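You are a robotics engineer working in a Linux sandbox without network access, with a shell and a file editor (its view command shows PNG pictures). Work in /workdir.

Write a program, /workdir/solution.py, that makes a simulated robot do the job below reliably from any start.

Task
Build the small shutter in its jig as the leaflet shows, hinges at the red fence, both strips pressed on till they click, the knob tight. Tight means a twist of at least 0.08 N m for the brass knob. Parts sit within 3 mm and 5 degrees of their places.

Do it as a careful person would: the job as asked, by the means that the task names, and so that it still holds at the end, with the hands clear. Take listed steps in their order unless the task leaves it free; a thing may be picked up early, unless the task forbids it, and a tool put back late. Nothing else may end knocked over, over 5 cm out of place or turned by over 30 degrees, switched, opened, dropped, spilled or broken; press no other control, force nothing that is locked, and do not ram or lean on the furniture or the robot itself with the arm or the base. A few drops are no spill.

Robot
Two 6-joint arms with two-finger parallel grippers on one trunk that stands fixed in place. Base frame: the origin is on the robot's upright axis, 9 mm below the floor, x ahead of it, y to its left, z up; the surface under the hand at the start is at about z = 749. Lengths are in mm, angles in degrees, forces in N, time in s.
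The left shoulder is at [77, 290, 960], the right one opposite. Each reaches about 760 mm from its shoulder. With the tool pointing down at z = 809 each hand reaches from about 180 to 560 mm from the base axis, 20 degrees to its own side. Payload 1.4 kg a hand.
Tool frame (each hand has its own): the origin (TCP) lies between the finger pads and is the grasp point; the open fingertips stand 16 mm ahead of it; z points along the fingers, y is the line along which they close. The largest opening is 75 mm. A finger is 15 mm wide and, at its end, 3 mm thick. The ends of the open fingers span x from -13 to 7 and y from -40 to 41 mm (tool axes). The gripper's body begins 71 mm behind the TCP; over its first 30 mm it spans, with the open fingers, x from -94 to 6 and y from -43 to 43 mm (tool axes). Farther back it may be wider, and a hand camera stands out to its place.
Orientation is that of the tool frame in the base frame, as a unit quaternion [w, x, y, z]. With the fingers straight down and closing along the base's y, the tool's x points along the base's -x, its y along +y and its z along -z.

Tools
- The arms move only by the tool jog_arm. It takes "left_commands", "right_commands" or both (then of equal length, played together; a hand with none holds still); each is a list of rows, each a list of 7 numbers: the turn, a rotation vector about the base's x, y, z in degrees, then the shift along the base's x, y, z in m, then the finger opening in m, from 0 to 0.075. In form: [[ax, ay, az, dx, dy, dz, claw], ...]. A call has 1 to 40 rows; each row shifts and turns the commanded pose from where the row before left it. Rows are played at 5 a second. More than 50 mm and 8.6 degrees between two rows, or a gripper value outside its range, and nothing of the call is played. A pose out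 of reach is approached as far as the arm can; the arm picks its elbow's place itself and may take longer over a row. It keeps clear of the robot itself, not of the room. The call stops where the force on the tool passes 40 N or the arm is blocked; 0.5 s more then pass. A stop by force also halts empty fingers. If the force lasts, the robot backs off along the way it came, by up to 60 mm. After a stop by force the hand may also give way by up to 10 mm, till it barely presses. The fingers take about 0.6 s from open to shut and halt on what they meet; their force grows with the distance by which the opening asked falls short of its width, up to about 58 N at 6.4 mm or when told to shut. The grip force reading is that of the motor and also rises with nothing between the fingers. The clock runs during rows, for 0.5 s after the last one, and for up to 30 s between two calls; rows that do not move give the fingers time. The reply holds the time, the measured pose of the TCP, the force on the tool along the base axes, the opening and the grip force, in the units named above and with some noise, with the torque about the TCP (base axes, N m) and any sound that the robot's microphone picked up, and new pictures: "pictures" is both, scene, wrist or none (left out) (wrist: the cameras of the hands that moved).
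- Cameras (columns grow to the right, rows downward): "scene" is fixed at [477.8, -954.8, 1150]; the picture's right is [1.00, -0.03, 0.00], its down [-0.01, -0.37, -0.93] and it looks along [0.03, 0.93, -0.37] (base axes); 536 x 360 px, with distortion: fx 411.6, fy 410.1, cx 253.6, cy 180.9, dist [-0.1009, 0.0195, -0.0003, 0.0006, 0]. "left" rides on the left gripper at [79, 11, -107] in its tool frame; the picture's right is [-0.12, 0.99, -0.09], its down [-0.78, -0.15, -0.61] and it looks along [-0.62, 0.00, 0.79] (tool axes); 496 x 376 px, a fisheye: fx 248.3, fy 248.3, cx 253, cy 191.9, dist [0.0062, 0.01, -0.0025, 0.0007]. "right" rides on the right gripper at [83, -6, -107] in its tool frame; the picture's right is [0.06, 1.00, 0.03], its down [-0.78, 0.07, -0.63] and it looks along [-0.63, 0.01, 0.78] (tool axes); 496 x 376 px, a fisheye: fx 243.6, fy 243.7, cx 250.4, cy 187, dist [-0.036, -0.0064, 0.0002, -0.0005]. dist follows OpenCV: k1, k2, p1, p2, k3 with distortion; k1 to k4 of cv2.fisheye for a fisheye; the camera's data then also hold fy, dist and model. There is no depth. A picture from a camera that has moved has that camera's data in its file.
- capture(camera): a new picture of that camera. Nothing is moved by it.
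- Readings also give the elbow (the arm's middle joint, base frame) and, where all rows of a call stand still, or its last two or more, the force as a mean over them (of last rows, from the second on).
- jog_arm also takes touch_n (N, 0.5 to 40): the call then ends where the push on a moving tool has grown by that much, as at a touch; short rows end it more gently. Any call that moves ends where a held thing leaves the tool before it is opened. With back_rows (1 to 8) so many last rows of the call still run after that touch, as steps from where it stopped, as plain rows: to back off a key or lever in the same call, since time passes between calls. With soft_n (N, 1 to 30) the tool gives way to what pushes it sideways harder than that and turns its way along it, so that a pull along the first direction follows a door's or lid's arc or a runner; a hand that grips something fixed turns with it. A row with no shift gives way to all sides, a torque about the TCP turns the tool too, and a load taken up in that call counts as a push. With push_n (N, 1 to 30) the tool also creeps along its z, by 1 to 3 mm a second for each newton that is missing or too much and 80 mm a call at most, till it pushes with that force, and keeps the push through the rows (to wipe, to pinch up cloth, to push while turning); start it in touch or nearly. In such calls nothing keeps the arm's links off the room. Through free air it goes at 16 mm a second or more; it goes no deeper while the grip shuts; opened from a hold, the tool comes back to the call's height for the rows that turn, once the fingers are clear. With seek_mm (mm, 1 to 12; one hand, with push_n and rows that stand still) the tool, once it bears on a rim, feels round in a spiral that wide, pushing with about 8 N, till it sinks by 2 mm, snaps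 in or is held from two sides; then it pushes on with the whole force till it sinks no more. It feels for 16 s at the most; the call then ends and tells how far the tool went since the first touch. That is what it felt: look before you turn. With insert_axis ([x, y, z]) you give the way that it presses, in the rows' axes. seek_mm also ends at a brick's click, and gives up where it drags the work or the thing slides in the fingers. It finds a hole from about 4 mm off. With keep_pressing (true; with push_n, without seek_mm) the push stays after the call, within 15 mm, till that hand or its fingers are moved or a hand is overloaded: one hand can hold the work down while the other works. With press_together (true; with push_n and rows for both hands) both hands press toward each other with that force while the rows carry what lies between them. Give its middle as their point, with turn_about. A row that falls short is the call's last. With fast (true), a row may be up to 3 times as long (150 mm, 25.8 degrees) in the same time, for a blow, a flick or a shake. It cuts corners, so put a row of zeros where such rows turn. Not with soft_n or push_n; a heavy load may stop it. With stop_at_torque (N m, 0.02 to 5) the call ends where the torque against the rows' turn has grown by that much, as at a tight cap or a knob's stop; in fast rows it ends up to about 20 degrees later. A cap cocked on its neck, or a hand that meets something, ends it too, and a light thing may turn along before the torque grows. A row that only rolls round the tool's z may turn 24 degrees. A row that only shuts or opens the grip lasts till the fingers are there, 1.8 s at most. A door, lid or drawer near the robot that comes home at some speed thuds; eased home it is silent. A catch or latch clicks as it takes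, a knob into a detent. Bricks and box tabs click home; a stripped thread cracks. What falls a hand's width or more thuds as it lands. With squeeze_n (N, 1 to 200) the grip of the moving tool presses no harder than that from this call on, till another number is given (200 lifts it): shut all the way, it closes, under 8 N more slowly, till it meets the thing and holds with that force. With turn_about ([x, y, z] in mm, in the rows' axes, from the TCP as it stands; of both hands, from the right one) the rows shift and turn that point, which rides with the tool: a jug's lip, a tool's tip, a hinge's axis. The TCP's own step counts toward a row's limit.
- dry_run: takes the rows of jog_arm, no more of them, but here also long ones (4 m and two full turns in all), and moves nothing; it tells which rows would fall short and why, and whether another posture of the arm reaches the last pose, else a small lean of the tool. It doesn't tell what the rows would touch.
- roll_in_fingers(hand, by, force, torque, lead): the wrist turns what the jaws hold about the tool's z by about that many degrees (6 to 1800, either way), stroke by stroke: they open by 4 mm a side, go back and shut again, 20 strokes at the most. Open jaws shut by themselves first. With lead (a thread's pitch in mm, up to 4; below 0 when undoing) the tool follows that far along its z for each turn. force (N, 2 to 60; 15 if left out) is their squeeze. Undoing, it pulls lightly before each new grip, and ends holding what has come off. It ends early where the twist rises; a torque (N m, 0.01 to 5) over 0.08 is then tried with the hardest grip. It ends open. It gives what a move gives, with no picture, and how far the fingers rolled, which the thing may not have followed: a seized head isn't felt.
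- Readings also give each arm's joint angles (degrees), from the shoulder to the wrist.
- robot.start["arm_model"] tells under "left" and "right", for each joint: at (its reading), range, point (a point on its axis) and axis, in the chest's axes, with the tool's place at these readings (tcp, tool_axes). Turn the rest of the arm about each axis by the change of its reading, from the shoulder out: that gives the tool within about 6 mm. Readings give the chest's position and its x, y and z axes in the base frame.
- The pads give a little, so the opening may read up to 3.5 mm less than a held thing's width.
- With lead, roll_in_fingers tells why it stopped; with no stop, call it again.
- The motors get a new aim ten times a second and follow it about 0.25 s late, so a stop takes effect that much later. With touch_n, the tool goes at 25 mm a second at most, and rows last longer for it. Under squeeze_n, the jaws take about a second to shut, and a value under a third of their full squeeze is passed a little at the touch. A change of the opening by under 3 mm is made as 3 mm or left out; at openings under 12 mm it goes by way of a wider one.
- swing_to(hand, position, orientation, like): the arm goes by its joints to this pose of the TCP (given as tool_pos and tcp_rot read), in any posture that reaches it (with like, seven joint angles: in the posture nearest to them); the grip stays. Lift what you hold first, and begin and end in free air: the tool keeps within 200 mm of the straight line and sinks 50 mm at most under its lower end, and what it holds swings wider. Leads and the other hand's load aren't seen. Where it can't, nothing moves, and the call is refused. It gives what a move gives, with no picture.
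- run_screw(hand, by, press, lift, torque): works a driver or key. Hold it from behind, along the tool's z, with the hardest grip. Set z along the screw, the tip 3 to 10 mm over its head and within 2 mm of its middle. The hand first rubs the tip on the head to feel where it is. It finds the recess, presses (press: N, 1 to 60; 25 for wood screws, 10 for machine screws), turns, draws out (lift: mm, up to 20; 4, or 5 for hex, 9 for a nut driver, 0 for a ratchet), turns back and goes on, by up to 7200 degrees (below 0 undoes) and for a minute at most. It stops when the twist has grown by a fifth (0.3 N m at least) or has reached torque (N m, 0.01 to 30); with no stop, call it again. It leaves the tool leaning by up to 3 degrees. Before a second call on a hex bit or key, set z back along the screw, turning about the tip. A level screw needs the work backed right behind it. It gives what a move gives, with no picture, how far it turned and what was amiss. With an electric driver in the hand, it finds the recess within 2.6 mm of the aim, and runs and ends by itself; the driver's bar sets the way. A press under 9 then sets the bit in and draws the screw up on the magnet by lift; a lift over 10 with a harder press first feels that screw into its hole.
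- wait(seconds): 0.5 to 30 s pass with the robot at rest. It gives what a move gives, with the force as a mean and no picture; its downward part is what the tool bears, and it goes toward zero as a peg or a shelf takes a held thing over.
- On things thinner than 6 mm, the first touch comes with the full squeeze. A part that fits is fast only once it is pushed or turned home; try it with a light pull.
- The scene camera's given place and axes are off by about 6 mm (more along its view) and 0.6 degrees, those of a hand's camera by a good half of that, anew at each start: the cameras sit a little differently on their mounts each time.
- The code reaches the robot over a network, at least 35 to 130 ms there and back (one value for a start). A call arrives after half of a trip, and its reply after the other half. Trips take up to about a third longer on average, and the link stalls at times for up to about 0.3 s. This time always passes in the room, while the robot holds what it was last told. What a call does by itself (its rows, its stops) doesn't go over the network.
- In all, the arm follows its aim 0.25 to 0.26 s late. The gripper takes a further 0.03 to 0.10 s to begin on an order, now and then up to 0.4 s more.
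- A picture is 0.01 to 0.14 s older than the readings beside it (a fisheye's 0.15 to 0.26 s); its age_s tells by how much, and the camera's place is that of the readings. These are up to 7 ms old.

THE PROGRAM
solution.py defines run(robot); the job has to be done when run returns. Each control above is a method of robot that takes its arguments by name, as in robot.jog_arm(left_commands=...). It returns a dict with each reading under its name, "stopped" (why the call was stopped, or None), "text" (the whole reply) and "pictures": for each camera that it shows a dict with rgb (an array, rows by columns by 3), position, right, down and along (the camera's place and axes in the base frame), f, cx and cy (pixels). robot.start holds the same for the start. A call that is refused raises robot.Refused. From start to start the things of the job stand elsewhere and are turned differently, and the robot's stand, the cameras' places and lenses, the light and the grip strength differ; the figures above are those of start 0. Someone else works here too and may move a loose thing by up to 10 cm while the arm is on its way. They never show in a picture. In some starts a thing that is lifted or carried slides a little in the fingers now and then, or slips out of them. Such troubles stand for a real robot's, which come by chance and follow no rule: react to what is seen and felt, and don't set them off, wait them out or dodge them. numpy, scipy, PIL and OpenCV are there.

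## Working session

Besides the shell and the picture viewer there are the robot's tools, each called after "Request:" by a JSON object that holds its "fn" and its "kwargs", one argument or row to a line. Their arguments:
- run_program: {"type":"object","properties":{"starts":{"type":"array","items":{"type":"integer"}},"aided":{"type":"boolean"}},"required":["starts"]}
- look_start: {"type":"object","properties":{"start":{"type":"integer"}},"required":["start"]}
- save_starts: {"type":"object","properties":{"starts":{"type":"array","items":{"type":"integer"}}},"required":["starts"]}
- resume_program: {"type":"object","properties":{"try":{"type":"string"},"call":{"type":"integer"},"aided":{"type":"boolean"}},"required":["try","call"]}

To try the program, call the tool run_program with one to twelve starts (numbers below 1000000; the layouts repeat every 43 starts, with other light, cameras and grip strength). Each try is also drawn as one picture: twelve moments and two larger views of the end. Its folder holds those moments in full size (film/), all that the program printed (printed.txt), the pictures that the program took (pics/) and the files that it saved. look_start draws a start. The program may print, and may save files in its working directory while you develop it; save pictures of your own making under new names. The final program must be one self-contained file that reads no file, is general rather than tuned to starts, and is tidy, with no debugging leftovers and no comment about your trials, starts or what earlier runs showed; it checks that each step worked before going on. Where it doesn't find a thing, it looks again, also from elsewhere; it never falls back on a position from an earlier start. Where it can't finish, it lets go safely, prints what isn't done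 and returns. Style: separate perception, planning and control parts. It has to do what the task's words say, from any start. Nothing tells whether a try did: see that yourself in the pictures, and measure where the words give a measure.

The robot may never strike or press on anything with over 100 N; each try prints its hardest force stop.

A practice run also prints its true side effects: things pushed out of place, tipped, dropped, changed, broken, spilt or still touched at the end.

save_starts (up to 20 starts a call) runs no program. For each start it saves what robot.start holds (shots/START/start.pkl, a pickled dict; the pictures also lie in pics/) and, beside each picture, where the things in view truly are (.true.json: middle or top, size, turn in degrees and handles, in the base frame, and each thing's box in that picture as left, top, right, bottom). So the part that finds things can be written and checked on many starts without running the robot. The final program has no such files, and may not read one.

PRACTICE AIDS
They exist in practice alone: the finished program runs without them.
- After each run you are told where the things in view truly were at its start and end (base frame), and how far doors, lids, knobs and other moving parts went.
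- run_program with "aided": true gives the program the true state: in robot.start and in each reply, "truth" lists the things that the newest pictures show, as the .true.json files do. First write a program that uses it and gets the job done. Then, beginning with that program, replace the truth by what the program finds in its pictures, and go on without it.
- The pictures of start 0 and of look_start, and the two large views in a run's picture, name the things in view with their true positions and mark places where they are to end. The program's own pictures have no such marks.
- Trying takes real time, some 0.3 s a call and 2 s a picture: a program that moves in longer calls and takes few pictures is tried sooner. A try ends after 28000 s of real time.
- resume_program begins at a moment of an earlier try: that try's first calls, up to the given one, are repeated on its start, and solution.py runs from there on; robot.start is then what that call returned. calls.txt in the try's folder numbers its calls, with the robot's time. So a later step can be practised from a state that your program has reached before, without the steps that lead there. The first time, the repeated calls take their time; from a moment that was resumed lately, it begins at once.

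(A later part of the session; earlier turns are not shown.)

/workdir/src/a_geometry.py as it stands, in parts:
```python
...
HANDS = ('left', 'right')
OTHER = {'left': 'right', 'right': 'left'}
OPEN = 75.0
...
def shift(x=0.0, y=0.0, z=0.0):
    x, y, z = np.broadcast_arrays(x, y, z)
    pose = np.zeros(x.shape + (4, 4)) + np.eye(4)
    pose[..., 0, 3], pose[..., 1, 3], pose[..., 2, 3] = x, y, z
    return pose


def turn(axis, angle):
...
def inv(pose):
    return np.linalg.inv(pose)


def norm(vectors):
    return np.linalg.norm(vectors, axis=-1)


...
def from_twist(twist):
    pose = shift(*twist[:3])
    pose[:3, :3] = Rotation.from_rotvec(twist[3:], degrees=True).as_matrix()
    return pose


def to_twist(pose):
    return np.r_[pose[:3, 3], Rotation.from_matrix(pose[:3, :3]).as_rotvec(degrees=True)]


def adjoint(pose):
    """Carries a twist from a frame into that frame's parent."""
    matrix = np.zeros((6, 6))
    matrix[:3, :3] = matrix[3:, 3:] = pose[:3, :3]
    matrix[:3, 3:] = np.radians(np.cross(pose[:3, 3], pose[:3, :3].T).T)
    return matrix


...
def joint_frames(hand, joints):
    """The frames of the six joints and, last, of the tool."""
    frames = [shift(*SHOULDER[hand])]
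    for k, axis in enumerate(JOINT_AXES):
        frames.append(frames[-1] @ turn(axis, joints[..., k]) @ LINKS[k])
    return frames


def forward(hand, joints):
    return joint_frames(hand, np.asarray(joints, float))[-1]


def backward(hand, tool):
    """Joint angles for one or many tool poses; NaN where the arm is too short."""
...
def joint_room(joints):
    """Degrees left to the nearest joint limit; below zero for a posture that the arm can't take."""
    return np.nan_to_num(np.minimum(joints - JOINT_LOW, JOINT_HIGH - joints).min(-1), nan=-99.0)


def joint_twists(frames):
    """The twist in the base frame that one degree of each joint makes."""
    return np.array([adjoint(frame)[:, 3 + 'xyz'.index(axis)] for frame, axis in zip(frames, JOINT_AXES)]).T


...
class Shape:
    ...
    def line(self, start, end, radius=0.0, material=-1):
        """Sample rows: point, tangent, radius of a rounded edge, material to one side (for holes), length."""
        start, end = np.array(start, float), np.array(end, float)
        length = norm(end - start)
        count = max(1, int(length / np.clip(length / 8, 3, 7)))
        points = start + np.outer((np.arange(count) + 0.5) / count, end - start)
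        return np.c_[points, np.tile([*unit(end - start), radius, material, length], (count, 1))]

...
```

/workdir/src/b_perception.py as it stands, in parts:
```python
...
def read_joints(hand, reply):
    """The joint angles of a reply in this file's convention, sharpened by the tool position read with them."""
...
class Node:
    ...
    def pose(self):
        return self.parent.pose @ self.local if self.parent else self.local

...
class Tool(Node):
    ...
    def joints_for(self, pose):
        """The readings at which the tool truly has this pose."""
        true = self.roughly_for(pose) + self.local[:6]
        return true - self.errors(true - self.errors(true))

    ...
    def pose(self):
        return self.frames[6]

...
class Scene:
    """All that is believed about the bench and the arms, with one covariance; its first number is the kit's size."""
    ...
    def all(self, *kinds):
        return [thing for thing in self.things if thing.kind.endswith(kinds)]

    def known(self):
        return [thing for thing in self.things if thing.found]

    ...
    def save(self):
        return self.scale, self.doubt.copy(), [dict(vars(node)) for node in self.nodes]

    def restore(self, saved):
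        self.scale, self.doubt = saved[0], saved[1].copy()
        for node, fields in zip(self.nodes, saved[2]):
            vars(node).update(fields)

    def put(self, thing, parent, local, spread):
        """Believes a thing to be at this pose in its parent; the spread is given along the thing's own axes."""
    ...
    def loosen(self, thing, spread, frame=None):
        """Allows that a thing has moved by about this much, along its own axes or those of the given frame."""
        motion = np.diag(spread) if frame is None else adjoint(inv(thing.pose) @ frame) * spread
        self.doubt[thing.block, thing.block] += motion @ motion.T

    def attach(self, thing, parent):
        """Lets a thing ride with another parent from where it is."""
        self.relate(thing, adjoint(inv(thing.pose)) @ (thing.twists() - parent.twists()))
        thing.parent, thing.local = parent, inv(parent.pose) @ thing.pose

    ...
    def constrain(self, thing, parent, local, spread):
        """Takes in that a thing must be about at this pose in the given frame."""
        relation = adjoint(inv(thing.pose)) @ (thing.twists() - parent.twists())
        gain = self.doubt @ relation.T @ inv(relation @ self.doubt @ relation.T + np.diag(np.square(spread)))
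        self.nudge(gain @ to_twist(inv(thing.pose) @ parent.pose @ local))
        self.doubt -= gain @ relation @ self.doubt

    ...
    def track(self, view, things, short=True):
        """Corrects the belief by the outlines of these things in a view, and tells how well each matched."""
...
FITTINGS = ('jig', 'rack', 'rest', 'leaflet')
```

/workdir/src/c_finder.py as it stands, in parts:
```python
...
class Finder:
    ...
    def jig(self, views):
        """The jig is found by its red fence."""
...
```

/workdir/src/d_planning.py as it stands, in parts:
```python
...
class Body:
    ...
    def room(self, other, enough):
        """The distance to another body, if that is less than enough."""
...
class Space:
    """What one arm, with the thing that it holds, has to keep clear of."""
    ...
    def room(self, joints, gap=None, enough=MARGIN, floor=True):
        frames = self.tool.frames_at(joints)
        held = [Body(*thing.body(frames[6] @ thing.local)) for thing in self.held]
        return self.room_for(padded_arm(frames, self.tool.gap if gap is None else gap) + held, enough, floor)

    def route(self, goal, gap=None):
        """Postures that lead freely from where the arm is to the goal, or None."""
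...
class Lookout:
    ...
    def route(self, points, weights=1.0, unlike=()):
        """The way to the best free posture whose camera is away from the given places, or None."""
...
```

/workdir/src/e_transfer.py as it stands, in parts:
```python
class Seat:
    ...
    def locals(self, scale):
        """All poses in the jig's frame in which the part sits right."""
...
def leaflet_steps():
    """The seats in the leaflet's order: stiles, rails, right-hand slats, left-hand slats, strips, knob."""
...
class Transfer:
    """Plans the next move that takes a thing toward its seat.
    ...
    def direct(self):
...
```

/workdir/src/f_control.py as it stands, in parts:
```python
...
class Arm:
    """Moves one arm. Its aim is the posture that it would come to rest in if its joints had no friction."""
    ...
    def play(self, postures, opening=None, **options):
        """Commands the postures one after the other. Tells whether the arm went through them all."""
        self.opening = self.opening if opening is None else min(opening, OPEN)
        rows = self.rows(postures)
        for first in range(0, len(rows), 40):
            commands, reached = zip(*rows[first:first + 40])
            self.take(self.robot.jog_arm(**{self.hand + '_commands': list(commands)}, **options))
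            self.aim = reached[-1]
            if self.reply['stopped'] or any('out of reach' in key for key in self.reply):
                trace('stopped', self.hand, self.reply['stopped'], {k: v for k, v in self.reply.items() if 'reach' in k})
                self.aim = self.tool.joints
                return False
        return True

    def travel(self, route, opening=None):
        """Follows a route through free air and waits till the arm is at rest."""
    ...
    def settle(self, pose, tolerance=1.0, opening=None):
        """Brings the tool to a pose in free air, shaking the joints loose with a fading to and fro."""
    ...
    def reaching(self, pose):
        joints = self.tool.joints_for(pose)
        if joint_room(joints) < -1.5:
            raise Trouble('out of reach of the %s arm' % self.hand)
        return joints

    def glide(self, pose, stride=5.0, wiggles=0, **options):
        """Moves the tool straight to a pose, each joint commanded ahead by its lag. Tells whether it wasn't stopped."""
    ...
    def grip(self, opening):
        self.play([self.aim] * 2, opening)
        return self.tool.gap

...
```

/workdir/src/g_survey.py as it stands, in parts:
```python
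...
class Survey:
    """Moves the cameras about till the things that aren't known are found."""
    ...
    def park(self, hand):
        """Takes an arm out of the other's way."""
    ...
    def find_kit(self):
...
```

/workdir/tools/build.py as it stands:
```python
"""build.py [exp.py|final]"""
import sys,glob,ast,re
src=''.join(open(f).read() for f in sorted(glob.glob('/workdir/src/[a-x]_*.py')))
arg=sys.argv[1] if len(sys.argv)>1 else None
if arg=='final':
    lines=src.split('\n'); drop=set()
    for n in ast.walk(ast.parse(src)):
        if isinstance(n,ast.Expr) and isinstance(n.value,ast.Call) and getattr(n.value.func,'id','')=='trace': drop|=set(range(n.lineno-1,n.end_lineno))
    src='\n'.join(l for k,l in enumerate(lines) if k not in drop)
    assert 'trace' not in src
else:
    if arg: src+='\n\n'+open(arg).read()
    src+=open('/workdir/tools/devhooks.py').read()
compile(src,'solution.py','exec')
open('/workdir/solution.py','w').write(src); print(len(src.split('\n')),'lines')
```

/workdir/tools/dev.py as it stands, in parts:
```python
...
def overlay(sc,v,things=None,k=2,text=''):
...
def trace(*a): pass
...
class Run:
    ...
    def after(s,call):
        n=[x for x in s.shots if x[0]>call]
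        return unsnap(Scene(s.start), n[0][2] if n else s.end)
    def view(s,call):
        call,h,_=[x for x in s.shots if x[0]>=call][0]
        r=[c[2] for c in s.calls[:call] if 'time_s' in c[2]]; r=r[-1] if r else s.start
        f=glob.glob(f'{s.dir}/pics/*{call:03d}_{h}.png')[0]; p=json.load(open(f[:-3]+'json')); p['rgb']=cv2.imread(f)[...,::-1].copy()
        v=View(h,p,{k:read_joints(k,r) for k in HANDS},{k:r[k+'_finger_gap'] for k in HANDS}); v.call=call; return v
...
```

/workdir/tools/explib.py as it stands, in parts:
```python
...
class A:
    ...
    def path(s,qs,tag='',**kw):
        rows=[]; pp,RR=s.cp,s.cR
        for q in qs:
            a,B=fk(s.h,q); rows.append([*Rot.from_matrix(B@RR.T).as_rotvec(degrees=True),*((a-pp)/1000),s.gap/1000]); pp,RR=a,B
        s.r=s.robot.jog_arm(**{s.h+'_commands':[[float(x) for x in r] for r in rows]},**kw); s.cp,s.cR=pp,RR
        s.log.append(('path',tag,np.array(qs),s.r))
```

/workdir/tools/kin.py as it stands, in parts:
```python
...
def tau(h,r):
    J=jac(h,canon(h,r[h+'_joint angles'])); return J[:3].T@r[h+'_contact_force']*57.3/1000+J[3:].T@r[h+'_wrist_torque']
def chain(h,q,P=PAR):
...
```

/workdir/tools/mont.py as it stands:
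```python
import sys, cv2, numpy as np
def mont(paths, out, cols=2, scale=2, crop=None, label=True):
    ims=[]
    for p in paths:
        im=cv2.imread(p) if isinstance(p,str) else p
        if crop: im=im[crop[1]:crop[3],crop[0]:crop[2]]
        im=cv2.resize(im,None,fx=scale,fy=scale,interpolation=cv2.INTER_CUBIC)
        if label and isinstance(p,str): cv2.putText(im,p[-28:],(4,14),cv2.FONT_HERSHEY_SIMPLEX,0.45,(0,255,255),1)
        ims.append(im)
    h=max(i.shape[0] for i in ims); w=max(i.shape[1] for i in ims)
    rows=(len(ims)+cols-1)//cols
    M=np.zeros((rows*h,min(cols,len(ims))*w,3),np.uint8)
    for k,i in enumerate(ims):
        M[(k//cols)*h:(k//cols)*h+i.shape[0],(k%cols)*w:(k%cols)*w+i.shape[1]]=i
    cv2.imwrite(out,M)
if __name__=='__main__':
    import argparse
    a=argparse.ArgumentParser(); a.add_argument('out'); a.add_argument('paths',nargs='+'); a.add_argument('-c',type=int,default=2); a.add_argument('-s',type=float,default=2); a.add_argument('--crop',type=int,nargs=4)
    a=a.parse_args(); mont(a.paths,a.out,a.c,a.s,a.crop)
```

```bash
cd /workdir; cat > src/h_handling.py <<'EOF'


LYING = np.array([1.0, 1.0, 0.15, 0.1, 0.05, 0.4])
IN_FINGERS = np.array([0.7, 0.15, 0.7, 0.6, 0.7, 0.2])
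SEATED = np.array([0.3, 0.3, 0.2, 0.3, 0.1, 0.1])


def level_frame(pose):
    """A frame at a pose whose z points up and whose x lies under the pose's own."""
    return shift(*pose[:3, 3]) @ turn('z', np.degrees(np.arctan2(pose[1, 0], pose[0, 0])))


class Handling:
    """Takes, carries and puts things, with a look before and after each move."""

    def __init__(self, scene, arms, survey):
        self.scene, self.arms, self.survey = scene, arms, survey

    def look(self, hand, but=None):
        """A new view, tied to the jig and to what sits in it."""
        scene, view = self.scene, self.arms[hand].look()
        fixed = [thing for thing in scene.known() if thing.parent is scene.jig and thing.kind not in FITTINGS]
        matches = scene.track(view, [scene.jig] + [thing for thing in fixed if thing is not but])
        trace('fixed', ' '.join('%d/%d' % (m.seen, m.total) for m in matches.values()))
        return view

    def sight(self, hand, thing):
        """Looks whether a thing is where it is believed to be, or near it."""
        scene, view = self.scene, self.look(hand, thing)
        held = isinstance(thing.parent, Tool)
        spread, frame = (IN_FINGERS, thing.parent.pose) if held else (LYING, level_frame(thing.pose))
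        before, best, was = scene.save(), None, thing.local
        for factor in (1, 7):
            scene.restore(before)
            scene.loosen(thing, spread * np.where(spread > 0.3, factor, 1), frame)
            match = scene.track(view, [thing])[thing]
            trace('sight', thing.kind, factor, match.counts, to_twist(inv(was) @ thing.local))
            if not best or match.score > best[0].score + 4:
                best = match, scene.save()
        scene.restore(best[1])
        return best[0]

    def hover(self, hold, pose, backs, opening=None):
        """Travels to the farthest of the given distances back from a hold that the arm can take."""
        arm, space = self.arms[hold.hand], Space(self.scene, hold.hand)
        for back in backs:
            joints = arm.tool.joints_for(hold.tool(pose, back))
            if joint_room(joints) > 1 and space.room(joints, opening, 8) >= 8:
                break
        arm.travel(space.route(arm.reaching(hold.tool(pose, back)), opening), opening)

    def take(self, thing, hold):
        scene, arm = self.scene, self.arms[hold.hand]
        self.survey.park(OTHER[hold.hand])
        self.hover(hold, thing.pose, (90, 60, hold.rise), OPEN)
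        self.sight(hold.hand, thing)
        arm.settle(hold.tool(thing.pose, hold.depth + 14), 2.0, hold.opening)
        self.sight(hold.hand, thing)
        arm.settle(hold.tool(thing.pose, hold.depth + 8), 1.5)
        arm.glide(hold.tool(thing.pose))
        trace('down', to_twist(inv(hold.tool(thing.pose)) @ arm.tool.pose))
        gap = arm.grip(0)
        trace('gripped', gap, hold.width, to_twist(inv(hold.tool(thing.pose)) @ arm.tool.pose))
        self.clasp(thing, hold)
        arm.glide(shift(*thing.pose[:3, :3] @ hold.way * hold.rise) @ arm.tool.pose, 8)

    def clasp(self, thing, hold):
        """Takes in that the fingers have shut on a thing, which centres it and turns it parallel to the pads."""
        scene, tool = self.scene, self.scene.tools[hold.hand]
        scene.attach(thing, tool)
        thing.local = from_twist(to_twist(thing.local @ hold.grasp) * [1, 0, 1, 0, 1, 0]) @ inv(hold.grasp)
        scene.loosen(thing, [0.5, 0.4, 0.5, 1.0, 0.7, 0.5], tool.pose)

    def line_up(self, thing, hold, local, back):
        """Brings a held thing to a pose in the jig's frame, this far back along its way."""
        scene, arm = self.scene, self.arms[hold.hand]
        hold.grasp = inv(thing.local)
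        self.hover(hold, scene.jig.pose @ local, (back + 45, back + 25, back + 6))
        self.sight(hold.hand, thing)
        for _ in range(3):
            hold.grasp = inv(thing.local)
            arm.settle(hold.tool(scene.jig.pose @ local, back))
            self.sight(hold.hand, thing)
            error = self.offset(thing, local @ shift(*hold.way * back))
            trace('lined', error, scene.spread(thing, scene.jig))
            if norm(error * [1, 1, 0.3, 0.3, 1, 2]) < 1.2:
                break
        hold.grasp = inv(thing.local)

    def offset(self, thing, local):
        return to_twist(inv(self.scene.jig.pose @ local) @ thing.pose)

    def let_go(self, thing, hold, parent):
        arm = self.arms[hold.hand]
        self.scene.attach(thing, parent)
        arm.grip(hold.opening)
        arm.glide(shift(*thing.pose[:3, :3] @ hold.way * (hold.depth + 14)) @ arm.tool.pose, 8)

    def insert(self, thing, hold, seat):
        scene, arm = self.scene, self.arms[hold.hand]
        local = min(seat.locals(scene.scale), key=lambda local: norm(to_twist(inv(hold.pose) @ scene.jig.pose @ local)))
        self.line_up(thing, hold, local, seat.depth + 8)
        for back in (seat.depth - 3, 0, -3):
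            arm.glide(hold.tool(scene.jig.pose @ local, back))
            trace('inserted', back, self.offset(thing, local), arm.reply[hold.hand + '_contact_force'], arm.tool.gap)
        self.let_go(thing, hold, scene.jig)
        scene.put(thing, scene.jig, local, [1, 1, 2, 1, 1, 0.5])
        self.sight(hold.hand, thing)
        trace('!seated', seat.name, self.offset(thing, local))
        scene.constrain(thing, scene.jig, local, SEATED)
        seat.thing = thing
EOF
cat > exp/a.py <<'EOF'
def run(robot):
    scene = Scene(robot.start)
    arms = {hand: Arm(robot, scene, hand) for hand in HANDS}
    survey = Survey(scene, arms, robot.start)
    survey.find_kit(); H = Handling(scene, arms, survey)
    seats = leaflet_steps()
    for seat in seats[:4] + seats[10:]:
        for t in scene.all(seat.kind):
            m = t.parent is not scene.jig and Transfer(scene, t, seat).direct()
            if m:
                H.take(t, m.take); H.insert(t, m.put, seat); break
EOF
python3 tools/build.py exp/a.py
```

```text
1828 lines
```

Request:
{"fn": "run_program", "kwargs": {
  "starts": [16],
  "aided": true
}}

```text
start 16: the program ran to its end; ended at 463 s after 237 calls; force stops 0; side effects: none; picture: runs/012_start16/film.png
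truly, at the start (base frame, mm): hinged stile middle [435.0, -230.0, 755.0], turned -164.0 degrees; studded stile middle [393.0, -153.0, 760.0], turned -160.0 degrees; cross rail middle [395.0, 381.0, 745.0], turned 19.0 degrees; cross rail middle [556.0, 395.0, 745.0], turned -54.0 degrees; louver slat middle [238.0, 495.0, 757.0], turned -81.0 degrees; louver slat middle [243.0, 466.0, 757.0], turned -81.0 degrees; louver slat middle [247.0, 438.0, 757.0], turned -81.0 degrees; louver slat middle [252.0, 409.0, 757.0], turned -81.0 degrees; louver slat middle [256.0, 381.0, 757.0], turned -81.0 degrees; louver slat middle [261.0, 352.0, 757.0], turned -81.0 degrees; louver slat middle [266.0, 323.0, 757.0], turned -81.0 degrees; louver slat middle [270.0, 295.0, 757.0], turned -81.0 degrees; two-hole strip middle [542.0, -365.0, 755.0], turned -160.0 degrees; three-hole strip middle [514.0, -296.0, 755.0], turned -154.0 degrees; brass knob middle [472.0, 175.0, 750.0], turned 121.0 degrees; slat rack middle [254.0, 395.0, 746.0], turned -81.0 degrees
truly, at the end (base frame, mm): hinged stile middle [444.0, 78.0, 764.0], turned -77.0 degrees; studded stile middle [288.0, 42.0, 769.0], turned -77.0 degrees; cross rail middle [333.0, 190.0, 768.0], turned 103.0 degrees; cross rail middle [395.0, -70.0, 768.0], turned -77.0 degrees; louver slat middle [242.0, 467.0, 757.0], turned -81.0 degrees; louver slat middle [353.0, 121.0, 773.0], turned -75.0 degrees; louver slat middle [261.0, 353.0, 757.0], turned -81.0 degrees; louver slat middle [265.0, 324.0, 757.0], turned -81.0 degrees; louver slat middle [343.0, 152.0, 762.0], turned -77.0 degrees; two-hole strip middle [447.0, 79.0, 785.0], turned -77.0 degrees; three-hole strip middle [287.0, 42.0, 780.0], turned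 -77.0 degrees; brass knob middle [288.0, 42.0, 800.0], turned 63.0 degrees; strip rest middle [525.0, -329.0, 745.0], turned -68.0 degrees; slat rack middle [254.0, 396.0, 746.0], turned -81.0 degrees; shutter leaflet middle [677.0, 51.0, 870.0], turned -73.0 degrees
26|42 !survey 15 set()
52|100 !seated hinged stile [-0.14  1.14  1.55 -0.37 -2.14  0.36]
78|149 !seated studded stile [-1.99 -1.82 -1.19  0.1   0.42 -0.26]
102|202 !seated right cross rail [-0.64  0.14 -0.39  0.1   0.33 -0.12]
123|244 !seated left cross rail [ 0.94 -0.2   0.34  0.08 -0.59  0.09]
146|286 !seated slat 7 from the right [ 0.3   0.98  0.11 -0.09 -0.24 -1.11]
164|319 !seated slat 8 from the right [ 0.19  1.23 -0.53 -0.13  0.08 -0.3 ]
193|378 !seated two-hole strip [-0.77 -6.38 -3.84  0.17  0.04 -0.3 ]
217|422 !seated three-hole strip [-0.7   0.88  0.94  0.14  0.37  0.15]
237|463 !seated knob [-0.14 -1.82  1.68  0.11  0.1   0.  ]
calls 237 pics 66 cpu 19
```

```bash
cd /workdir; grep -v guess runs/012_start16/trace.txt | cut -c1-170 | awk -F'|' '$1<=53 || ($1>123 && $1<=194)'
```

```text
26|42 round [470.96 158.93 750.76] 0.31
26|42 !survey 15 set()
29|56 fixed 256/296
29|56 sight hinged stile 1 [ 53.    52.57 121.   107.41] [-0.15 -0.54  0.01 -0.   -0.02  0.04]
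29|56 sight hinged stile 7 [ 53.    52.62 121.   109.95] [-0.26 -0.75  0.01 -0.   -0.02  0.06]
30|60 settle right 2.29 [ 0.19  0.33  0.15 -0.31  0.1   0.17]
31|62 settle right 0.81 [ 0.01 -0.01  0.19 -0.16 -0.02 -0.13]
32|62 fixed 208/247
32|62 sight hinged stile 1 [50.   49.96 99.   94.73] [ 0.09  0.65  0.01  0.04 -0.01 -0.03]
32|62 sight hinged stile 7 [50.   49.96 99.   94.75] [ 0.14  0.76  0.01  0.04 -0.01 -0.03]
33|65 settle right 0.37 [-0.02 -0.06  0.04 -0.02 -0.12 -0.16]
34|67 down [ 1.52  0.72 -0.04  0.13  0.47 -0.12]
35|68 gripped 29.20 29.72 [ 1.14  0.6  -0.01  0.03  0.37 -0.05]
38|76 fixed 119/157
38|76 sight hinged stile 1 [16.   15.79 58.   52.49] [ 0.22  0.1  -0.09 -0.15 -0.09 -0.  ]
38|76 sight hinged stile 7 [16.   15.79 58.   51.62] [ 0.25  0.05 -0.11 -0.38 -0.1   0.  ]
39|79 settle right 3.82 [-0.09 -0.37  1.51 -0.72 -0.15  0.13]
40|82 settle right 0.88 [-0.02  1.77 -3.33  1.97 -0.14 -0.07]
41|82 fixed 96/124
41|82 sight hinged stile 1 [16.   15.68 59.   53.2 ] [ 0.09 -0.02 -0.04 -0.16 -0.13  0.01]
41|82 sight hinged stile 7 [16.   14.97 59.   53.41] [ 0.14 -0.07 -0.04 -0.33 -0.17  0.03]
41|82 lined [-0.4  -1.05 -1.48 -0.68 -0.26  0.01] [1.03 0.47 0.81 0.73 0.24 0.15]
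42|84 settle right 2.00 [-0.13 -0.9   1.98 -1.09  0.03  0.04]
43|87 settle right 1.35 [-0.11  0.37 -0.61  0.24 -0.08 -0.35]
44|90 settle right 1.77 [ 0.11 -0.51  1.49 -1.07  0.02  0.05]
45|92 settle right 0.96 [ 0.05  0.02 -0.24  0.33  0.04  0.14]
46|92 fixed 87/118
46|92 sight hinged stile 1 [16.   15.7  58.   52.63] [ 0.04 -0.03  0.01 -0.17 -0.03  0.02]
46|92 sight hinged stile 7 [16.   15.73 58.   52.68] [ 0.09 -0.06  0.03 -0.3  -0.05  0.04]
46|92 lined [-0.4   0.42  2.02 -0.02  0.04 -0.08] [1.02 0.47 0.81 0.73 0.24 0.15]
47|94 inserted 6.80 [ 0.12  1.33  7.68  0.25  0.11 -0.15] [-0.5, -0.3, -0.8] 29.20
48|95 inserted 0 [ 0.61  0.91  5.49  0.51 -0.34 -0.03] [-3.0, -1.6, -0.4] 29.20
49|97 inserted -3 [ 0.86  1.35  5.19  0.45 -0.37  0.02] [-4.0, -3.2, 0.4] 29.20
52|100 fixed 157/193
52|100 sight hinged stile 1 [ 33.    32.63 120.   102.95] [-0.14  1.09  1.53 -0.37 -2.14  0.36]
52|100 sight hinged stile 7 [ 33.    32.68 120.   102.79] [-0.14  1.23  1.6  -0.29 -2.16  0.38]
52|100 !seated hinged stile [-0.14  1.14  1.55 -0.37 -2.14  0.36]
125|248 fixed 94/156 115/153 48/78 28/30 83/105
125|248 sight slat 1 [42.   39.5  11.    4.94] [-1.02  0.19  0.   -0.13 -0.    0.34]
125|248 sight slat 7 [42.   39.38 11.    5.02] [-1.95  0.24  0.03 -0.01 -0.01  0.48]
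126|251 settle left 0.96 [ 0.02 -0.23 -0.1   0.36  0.03 -0.03]
127|251 fixed 85/125 82/112 20/23 1/2 89/103
127|251 sight slat 1 [42.   40.08 12.    5.68] [ 1.12  0.33 -0.1   0.03  0.02 -0.02]
127|251 sight slat 7 [42.   40.04 12.    5.59] [ 1.35  0.38 -0.08  0.01  0.02 -0.02]
128|254 settle left 1.36 [ 0.1   0.23 -0.46  0.33  0.09 -0.14]
129|256 down [ 1.55 -0.99  0.68  0.15  0.19  0.15]
130|257 gripped 3.60 4.80 [ 1.97 -0.59  0.77  0.26  0.18  0.06]
133|266 fixed 47/76 68/133 124/160 57/59 74/92
133|266 sight slat 1 [12.    7.95 10.    6.39] [-0.82  0.45 -0.16 -0.38 -0.41 -0.19]
133|266 sight slat 7 [14.   10.98 10.    3.97] [-0.24  1.24 -2.05  2.43 -1.85  0.05]
134|269 settle left 1.14 [-0.07  0.19  0.07 -0.11 -0.17 -0.13]
135|271 settle left 0.38 [-0.06  0.06 -0.03  0.12 -0.08 -0.12]
136|271 fixed 45/73 62/110 123/148 51/52 76/92
136|271 sight slat 1 [12.    9.79  9.    2.06] [-0.29  0.17 -0.11  0.01 -0.07  0.07]
136|271 sight slat 7 [14.   11.94 10.    6.01] [-1.17  0.1  -3.23 -0.91  2.57  0.15]
136|271 lined [-1.8   0.34 -3.76 -0.75  2.54  0.15] [0.71 0.46 4.23 1.15 1.02 0.36]
137|274 settle left 0.77 [ 0.11 -0.07 -0.02 -0.12  0.13  0.3 ]
138|274 fixed 47/60 67/123 129/148 53/54 79/92
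138|274 sight slat 1 [14.   10.99  9.    3.42] [ 0.28  0.14 -1.08  0.08  0.06  0.1 ]
138|274 sight slat 7 [12.    9.55 24.   18.99] [-4.51 -0.04  3.44  0.22  6.68 -0.04]
138|274 lined [-3.75 -0.08  3.85 -0.08  6.72 -0.15] [0.74 0.53 4.61 1.29 1.06 0.29]
139|277 settle left 0.42 [-0.08  0.08 -0.21  0.26 -0.13 -0.15]
140|277 fixed 34/47 87/150 120/144 50/52 70/84
140|277 sight slat 1 [12.   11.41 19.    8.96] [-0.4   0.07  1.8   0.39 -0.41 -0.05]
140|277 sight slat 7 [12.   11.31 23.   10.98] [ 0.21  0.48  2.2   1.85 -1.41  0.  ]
140|277 lined [-0.5  -0.48  2.36  0.46 -0.56 -0.06] [0.9  0.47 3.32 1.19 1.21 0.28]
141|279 inserted 27 [-1.23  0.52 25.41  0.24  0.19 -0.21] [-1.1, 1.4, 0.1] 3.60
142|281 inserted 0 [-1.88  1.97 11.27  0.64 -0.57 -0.59] [0.5, -3.5, 4.2] 3.60
143|283 inserted -3 [-1.78  2.21 11.01 -0.03 -0.61 -0.65] [1.0, -4.2, 5.9] 3.60
146|286 fixed 49/64 65/108 119/146 50/52 72/80
146|286 sight slat 1 [39.   19.26  4.    1.34] [ 0.3   0.99  0.11 -0.09 -0.24 -1.11]
146|286 sight slat 7 [39.   21.87  4.    2.47] [ 5.33  0.87 -0.19 -0.12 -0.58 -1.21]
146|286 !seated slat 7 from the right [ 0.3   0.98  0.11 -0.09 -0.24 -1.11]
148|292 fixed 79/172 89/147 100/149 59/65 62/72 4/41
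148|292 sight slat 1 [44.   42.92  8.    7.85] [-0.39  0.5   0.08 -0.27 -0.01  0.05]
148|292 sight slat 7 [44.   42.94  8.    7.87] [-0.56  0.64  0.06 -0.23 -0.01  0.05]
149|295 settle left 1.06 [-0.05 -0.08 -0.05 -0.    0.18  0.29]
150|295 fixed 90/161 81/134 65/94 39/41 73/79 4/37
150|295 sight slat 1 [42.   40.95  7.    6.61] [-0.34  0.57  0.05 -0.03 -0.01  0.05]
150|295 sight slat 7 [42.   41.06  7.    6.56] [-0.44  0.65  0.05 -0.   -0.01  0.07]
151|298 settle left 0.63 [-0.04  0.01  0.01 -0.04  0.02 -0.26]
152|300 down [ 2.58  0.17  1.04 -0.08  0.51  0.08]
153|301 gripped 3.60 4.80 [ 2.71 -0.11  1.04  0.01  0.54  0.08]
156|308 fixed 0/6 106/185 88/111 32/33 71/76 5/35
156|308 sight slat 1 [17.   14.91  2.    2.  ] [-0.77  0.73 -0.33  0.15 -0.05 -0.15]
156|308 sight slat 7 [20.   17.99  2.    2.  ] [-0.47  0.56 -3.42 -1.39 -0.96 -0.07]
157|311 settle left 0.57 [ 0.01  0.09 -0.06 -0.08  0.01  0.11]
158|311 fixed 1/5 91/170 89/105 25/26 67/74 5/34
158|311 sight slat 1 [17.   15.92  2.    2.  ] [ 0.11  0.13 -0.16  0.04 -0.07  0.05]
158|311 sight slat 7 [17.   15.94  2.    2.  ] [ 0.15  0.19 -1.87  0.5  -0.13  0.07]
158|311 lined [-0.09 -0.69 -0.43 -0.03 -0.08 -0.1 ] [0.46 0.44 1.21 1.67 1.2  0.23]
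159|313 inserted 27 [ 0.83  0.45 27.5  -0.06 -0.08 -0.11] [-0.7, 1.3, -0.8] 3.60
160|315 inserted 0 [ 0.33  1.09  0.29  0.2  -0.1  -0.31] [0.7, -0.1, 0.1] 3.60
161|316 inserted -3 [ 0.21  1.3  -0.89  0.27 -0.18 -0.19] [2.5, -1.8, 0.1] 3.60
164|319 fixed 0/5 80/140 70/100 15/17 52/56 4/31
164|319 sight slat 1 [37.   16.5   4.    2.99] [ 0.19  1.23 -0.53 -0.13  0.08 -0.3 ]
164|319 sight slat 7 [37.   18.56  4.    2.98] [ 0.25  1.32 -0.75 -0.   -0.08 -0.34]
164|319 !seated slat 8 from the right [ 0.19  1.23 -0.53 -0.13  0.08 -0.3 ]
167|328 fixed 53/58 26/37 0/0 26/36 0/0 0/0 0/0
167|328 sight two-hole strip 1 [74.   73.96 18.   17.91] [ 0.64  0.42  0.02  0.   -0.   -0.05]
167|328 sight two-hole strip 7 [75.   74.95 18.   17.95] [ 2.42  0.55  0.   -0.    0.    0.04]
168|332 settle right 0.76 [ 0.09 -0.26  0.29 -0.32  0.34  0.16]
169|332 fixed 22/30 0/2 0/0 0/10 0/0 0/0 0/0
169|332 sight two-hole strip 1 [63.   62.91  0.    0.  ] [-0.02 -0.58  0.    0.   -0.   -0.1 ]
169|332 sight two-hole strip 7 [63.   62.92  0.    0.  ] [-0.04 -0.77  0.    0.   -0.   -0.11]
170|334 settle right 1.36 [ 0.08  0.01  0.01 -0.31  0.05  0.03]
171|336 down [-0.04  1.03 -1.42  0.03 -0.   -0.08]
172|337 gripped 28.40 29.76 [-0.11  1.08 -1.23  0.01  0.02 -0.08]
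175|345 fixed 35/36 8/9 196/265 15/16 0/7 13/21 7/10
175|345 sight two-hole strip 1 [33.   23.78  0.    0.  ] [-0.   -0.86  1.51 -0.17  1.06 -0.27]
175|345 sight two-hole strip 7 [32.   28.71  0.    0.  ] [-0.2  -0.11 -0.56  1.35  5.12  0.8 ]
176|349 settle right 2.91 [-0.04 -0.06 -0.45  0.12 -0.   -0.05]
177|352 settle right 1.98 [-0.1  -0.24  0.07 -0.17 -0.08 -0.15]
178|355 settle right 0.92 [ 0.05 -0.05 -0.1   0.08  0.    0.15]
179|355 fixed 15/16 0/0 159/200 0/0 5/7 8/9 7/22
179|355 sight two-hole strip 1 [33.   24.24  0.    0.  ] [ 3.26  0.74 -2.43  1.75 -0.26  0.13]
179|355 sight two-hole strip 7 [32.   29.98  0.    0.  ] [ 3.11  0.37 -1.6   3.08 -3.06 -0.49]
179|355 lined [ 8.14 -4.06  2.87  1.9  -3.72 -0.29] [7.   0.45 1.73 1.81 0.8  0.25]
180|358 settle right 3.58 [-0.23  0.14 -0.76  0.2  -0.53 -0.24]
181|360 settle right 1.11 [-0.06 -0.14 -0.03  0.32 -0.06 -0.04]
182|363 settle right 1.26 [ 0.06 -0.23  0.35 -0.11 -0.13  0.06]
183|365 settle right 0.66 [-0.03 -0.14  0.14 -0.12 -0.03 -0.14]
184|365 fixed 24/25 0/0 156/202 7/8 2/4 0/0 5/15
184|365 sight two-hole strip 1 [33.   29.53  0.    0.  ] [-0.18  0.66 -0.29  1.8  -1.19  0.8 ]
184|365 sight two-hole strip 7 [31.   30.98  0.    0.  ] [ 1.06 -0.02  3.81 -0.42 -5.82  0.1 ]
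184|365 lined [ 0.93  0.95  0.12  1.69 -1.25  1.11] [6.62 0.39 1.44 1.71 0.79 0.19]
185|368 settle right 1.65 [ 0.2   0.39 -0.8   0.48  0.24 -0.06]
186|371 settle right 0.86 [-0.09 -0.22  0.22 -0.1  -0.07 -0.06]
187|371 fixed 16/17 0/0 150/200 7/8 2/5 0/1 3/15
187|371 sight two-hole strip 1 [33.   30.68  0.    0.  ] [-0.19  0.14  0.5   0.22 -1.65  0.21]
187|371 sight two-hole strip 7 [30.   26.76  0.    0.  ] [ 0.69  0.03  0.99  0.27 -2.29  0.18]
187|371 lined [ 0.11  0.26  1.96  0.14 -1.77  0.31] [6.57 0.37 1.33 1.71 0.79 0.16]
188|372 inserted 2.90 [ 1.32 -1.12 12.78 -0.22 -0.74 -0.06] [-2.0, -1.3, 1.9] 28.40
189|374 inserted 0 [ 1.34 -0.72 11.23 -0.22 -0.71 -0.33] [-1.9, -1.7, 4.6] 28.40
190|376 inserted -3 [ 1.69 -0.49 11.11 -0.42 -0.64 -0.34] [1.2, 0.5, 5.6] 28.40
193|378 fixed 15/59 0/0 156/208 7/8 0/9 2/4 2/13
193|378 sight two-hole strip 1 [61.   31.42  0.    0.  ] [-0.   -4.14  3.13  0.14  0.31 -0.22]
193|378 sight two-hole strip 7 [61.   41.74  0.    0.  ] [-0.77 -6.38 -3.83  0.17  0.04 -0.3 ]
193|378 !seated two-hole strip [-0.77 -6.38 -3.84  0.17  0.04 -0.3 ]
```

View /workdir/runs/012_start16/film.png

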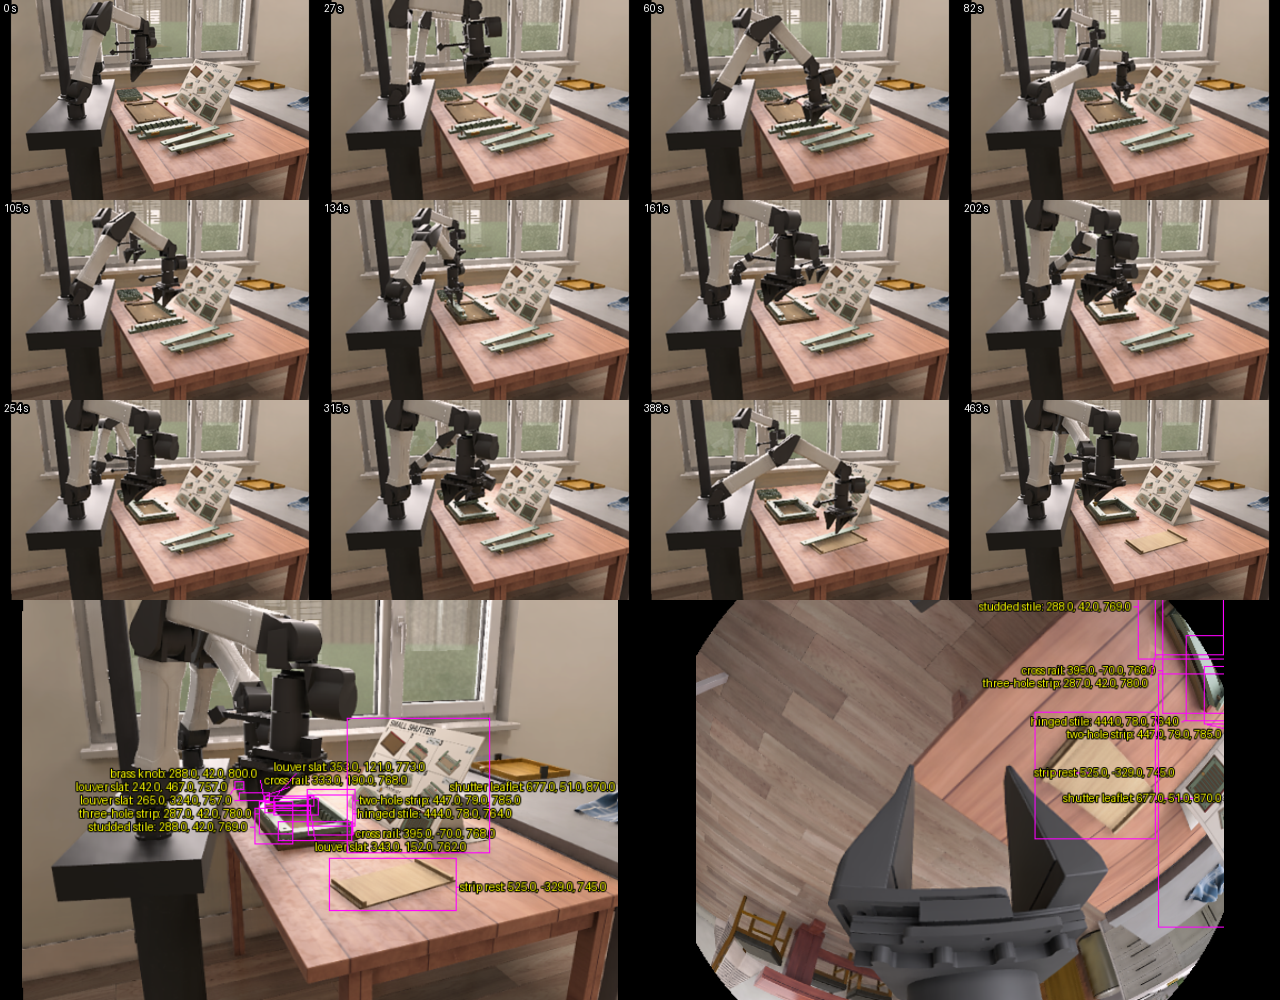

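```bash
cd /workdir; cat > tools/ov.py <<'EOF'
"""ov.py run call call ... : belief after each picture drawn over it (prefix b = before, r = raw)"""
exec(open('/workdir/tools/dev.py').read())
R=Run(sys.argv[1]); ims=[]; k=float(os.environ.get('K',1.5))
for a in sys.argv[2:]:
    v=R.view(int(a.lstrip('br'))); sc=R.scene(v.call) if a[0]=='b' else R.after(v.call)
    ims.append(cv2.resize(v.picture['rgb'][...,::-1],None,fx=k,fy=k,interpolation=cv2.INTER_CUBIC) if a[0]=='r' else overlay(sc,v,[t for t in sc.known() if t.kind not in('leaflet','rest')],k,a))
mont(ims,'/workdir/view/o.png',int(os.environ.get('C',2)),1)
EOF
rm -f view/o.png; python3 tools/ov.py 012_start16 46 136 r146 158 175 187
```

```text
Traceback (most recent call last):
  File "/workdir/tools/ov.py", line 5, in <module>
    v=R.view(int(a.lstrip('br'))); sc=R.scene(v.call) if a[0]=='b' else R.after(v.call)
  File "<string>", line 59, in view
IndexError: list index out of range
```

View /workdir/view/o.png

```text
The path /workdir/view/o.png does not exist. Please provide a valid path.
```

```bash
cd /workdir; ls runs/012_start16/pics | grep png | tr '\n' ' '; du -sh runs/012_start16/*
```

```text
000_left.png 000_right.png 000_scene.png 002_right.png 005_left.png 007_right.png 009_left.png 012_left.png 014_left.png 017_right.png 019_right.png 022_left.png 024_right.png 027_left.png 029_right.png 032_left.png 036_right.png 040_right.png 049_right.png 053_right.png 060_right.png 067_right.png 070_right.png 072_right.png 081_right.png 086_right.png 093_right.png 099_right.png 104_left.png 106_left.png 114_left.png 117_left.png 122_left.png 129_left.png 131_left.png 133_left.png 140_left.png 146_left.png 153_left.png 155_left.png 157_left.png 164_left.png 168_left.png 170_left.png 172_left.png 179_left.png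 181_left.png 183_left.png 190_left.png 192_left.png 199_left.png 202_right.png 205_right.png 211_right.png 216_right.png 221_right.png 225_right.png 231_right.png 233_right.png 237_right.png 243_right.png 249_right.png 251_right.png 257_right.png 261_left.png 263_left.png 269_left.png 272_left.png 279_left.png 8.0K	runs/012_start16/calls.txt
3.1M	runs/012_start16/film
1.5M	runs/012_start16/film.png
12M	runs/012_start16/log.pkl
18M	runs/012_start16/pics
4.0K	runs/012_start16/printed.txt
92K	runs/012_start16/solution.py
24K	runs/012_start16/trace.txt
```

```bash
cd /workdir; sed -n '1,8p' runs/012_start16/calls.txt; tail -1 runs/012_start16/calls.txt; python3 - <<'EOF'
p='/workdir/tools/dev.py'; s=open(p).read()
s=s.replace("f=glob.glob(f'{s.dir}/pics/*{call:03d}_{h}.png')[0];","f=sorted(glob.glob(f'{s.dir}/pics/*.png'),key=lambda f:int(os.path.basename(f).split('_')[0]))[-len(s.shots):][[x[0] for x in s.shots].index(call)]; assert h in f;")
open(p,'w').write(s)
EOF
K=1.3 C=3 python3 tools/ov.py 012_start16 46 136 r146 158 175 187
```

```text
1 3.1 s jog_arm
2 3.1 s capture
3 5.1 s jog_arm
4 5.2 s capture
5 7.2 s jog_arm
6 7.2 s capture
7 9.2 s jog_arm
8 9.3 s capture
237 462.8 s capture
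```

View /workdir/view/o.png

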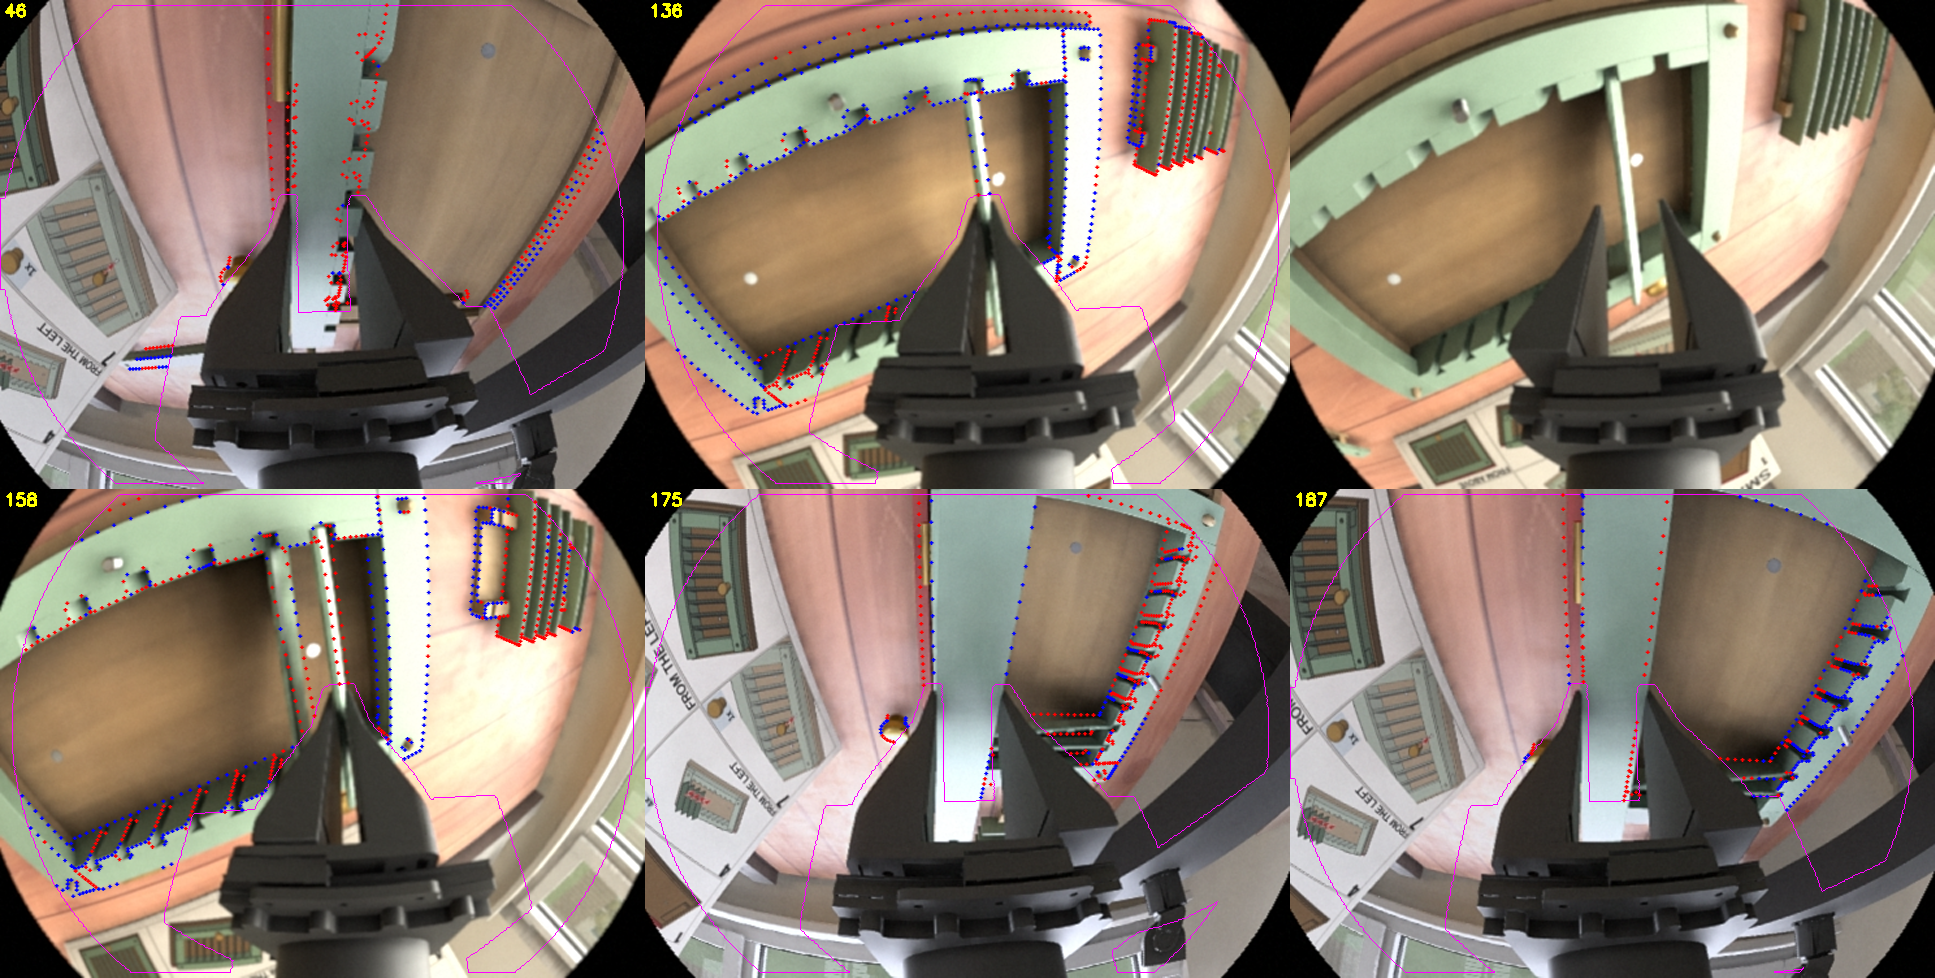

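```bash
cd /workdir; cat tools/plot.py | head -20; cat > /tmp/t3.py <<'EOF'
exec(open('/workdir/tools/dev.py').read())
R=Run(sys.argv[1]); D={h:[] for h in HANDS}
C={h:forward(h,read_joints(h,R.start)) for h in HANDS}; Q={h:read_joints(h,R.start) for h in HANDS}
for n,(name,kw,r) in enumerate(R.calls):
    if name!='jog_arm': continue
    for h in HANDS:
        if h+'_commands' in kw:
            for row in kw[h+'_commands']:
                C[h]=C[h].copy(); C[h][:3,:3]=Rotation.from_rotvec(row[:3],degrees=True).as_matrix()@C[h][:3,:3]; C[h][:3,3]+=np.array(row[3:6])*1000
            q=read_joints(h,r); fr=joint_frames(h,q); J=adjoint(shift(*-fr[6][:3,3]))@joint_twists(fr)
            tau=J[:3].T@r[h+'_contact_force']*.0573+J[3:].T@r[h+'_wrist_torque']
            D[h].append(np.r_[n+1,len(kw[h+'_commands']),q-backward(h,C[h]),tau,q-Q[h],q]); Q[h]=q
ims=[]
def sc(x,y,xr,yr,t):
    im=np.full((230,300,3),255,np.uint8); cv2.line(im,(150,0),(150,230),(200,)*3); cv2.line(im,(0,115),(300,115),(200,)*3)
    for a,b in zip(x,y):
        if np.isfinite(a+b): cv2.circle(im,(int(150+np.clip(a/xr,-1,1)*148),int(115-np.clip(b/yr,-1,1)*113)),2,(200,0,0),-1)
    cv2.putText(im,f'{t} x{xr} y{yr}',(3,12),0,.4,(0,0,255)); cv2.rectangle(im,(0,0),(299,229),(0,0,0)); ims.append(im)
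for h in HANDS:
    A=np.array(D[h])
    for j in range(6): sc(A[:,2+j],A[:,8+j],2,(3,3,3,1,.5,.5)[j],f'{h} J{j+1} tau/err')
    for j in range(6): sc(A[:,14+j],A[:,2+j],10,1.5,f'{h} J{j+1} err/move')
mont(ims,'/workdir/view/o.png',6,1); pickle.dump(D,open('/tmp/D.pkl','wb'))
EOF
rm view/o.png; python3 /tmp/t3.py 012_start16
```

```text
import numpy as np, cv2
COL=[(200,0,0),(0,0,220),(0,150,0),(0,150,200),(150,0,150),(150,150,0)]
def plot(series,w=640,h=220,title='',line=True):
    im=np.full((h,w,3),255,np.uint8)
    series=[(np.arange(len(s)),np.array(s)) if not isinstance(s,tuple) else (np.array(s[0]),np.array(s[1])) for s in series]
    X=np.concatenate([s[0] for s in series]); Y=np.concatenate([s[1] for s in series])
    x0,x1,y0,y1=X.min(),X.max()+1e-9,Y.min(),Y.max()+1e-9
    f=lambda x,y:(int(45+(x-x0)/(x1-x0)*(w-55)),int(h-15-(y-y0)/(y1-y0)*(h-35)))
    for y in np.linspace(y0,y1,5): cv2.putText(im,'%.2f'%y,(0,f(0,y)[1]+3),0,0.38,(0,0,0)); cv2.line(im,f(x0,y),f(x1,y),(230,230,230))
    for x in np.linspace(x0,x1,5): cv2.putText(im,'%.1f'%x,(f(x,0)[0]-20,h-2),0,0.38,(0,0,0))
    if y0<0<y1: cv2.line(im,f(x0,0),f(x1,0),(120,120,120))
    for k,(x,y) in enumerate(series):
        P=[f(a,b) for a,b in zip(x,y)]
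        if line: cv2.polylines(im,[np.array(P)],False,COL[k%6],1,cv2.LINE_AA)
        for p in P: cv2.circle(im,p,2,COL[k%6],-1)
    cv2.putText(im,title,(50,12),0,0.45,(0,0,0))
    return im
```

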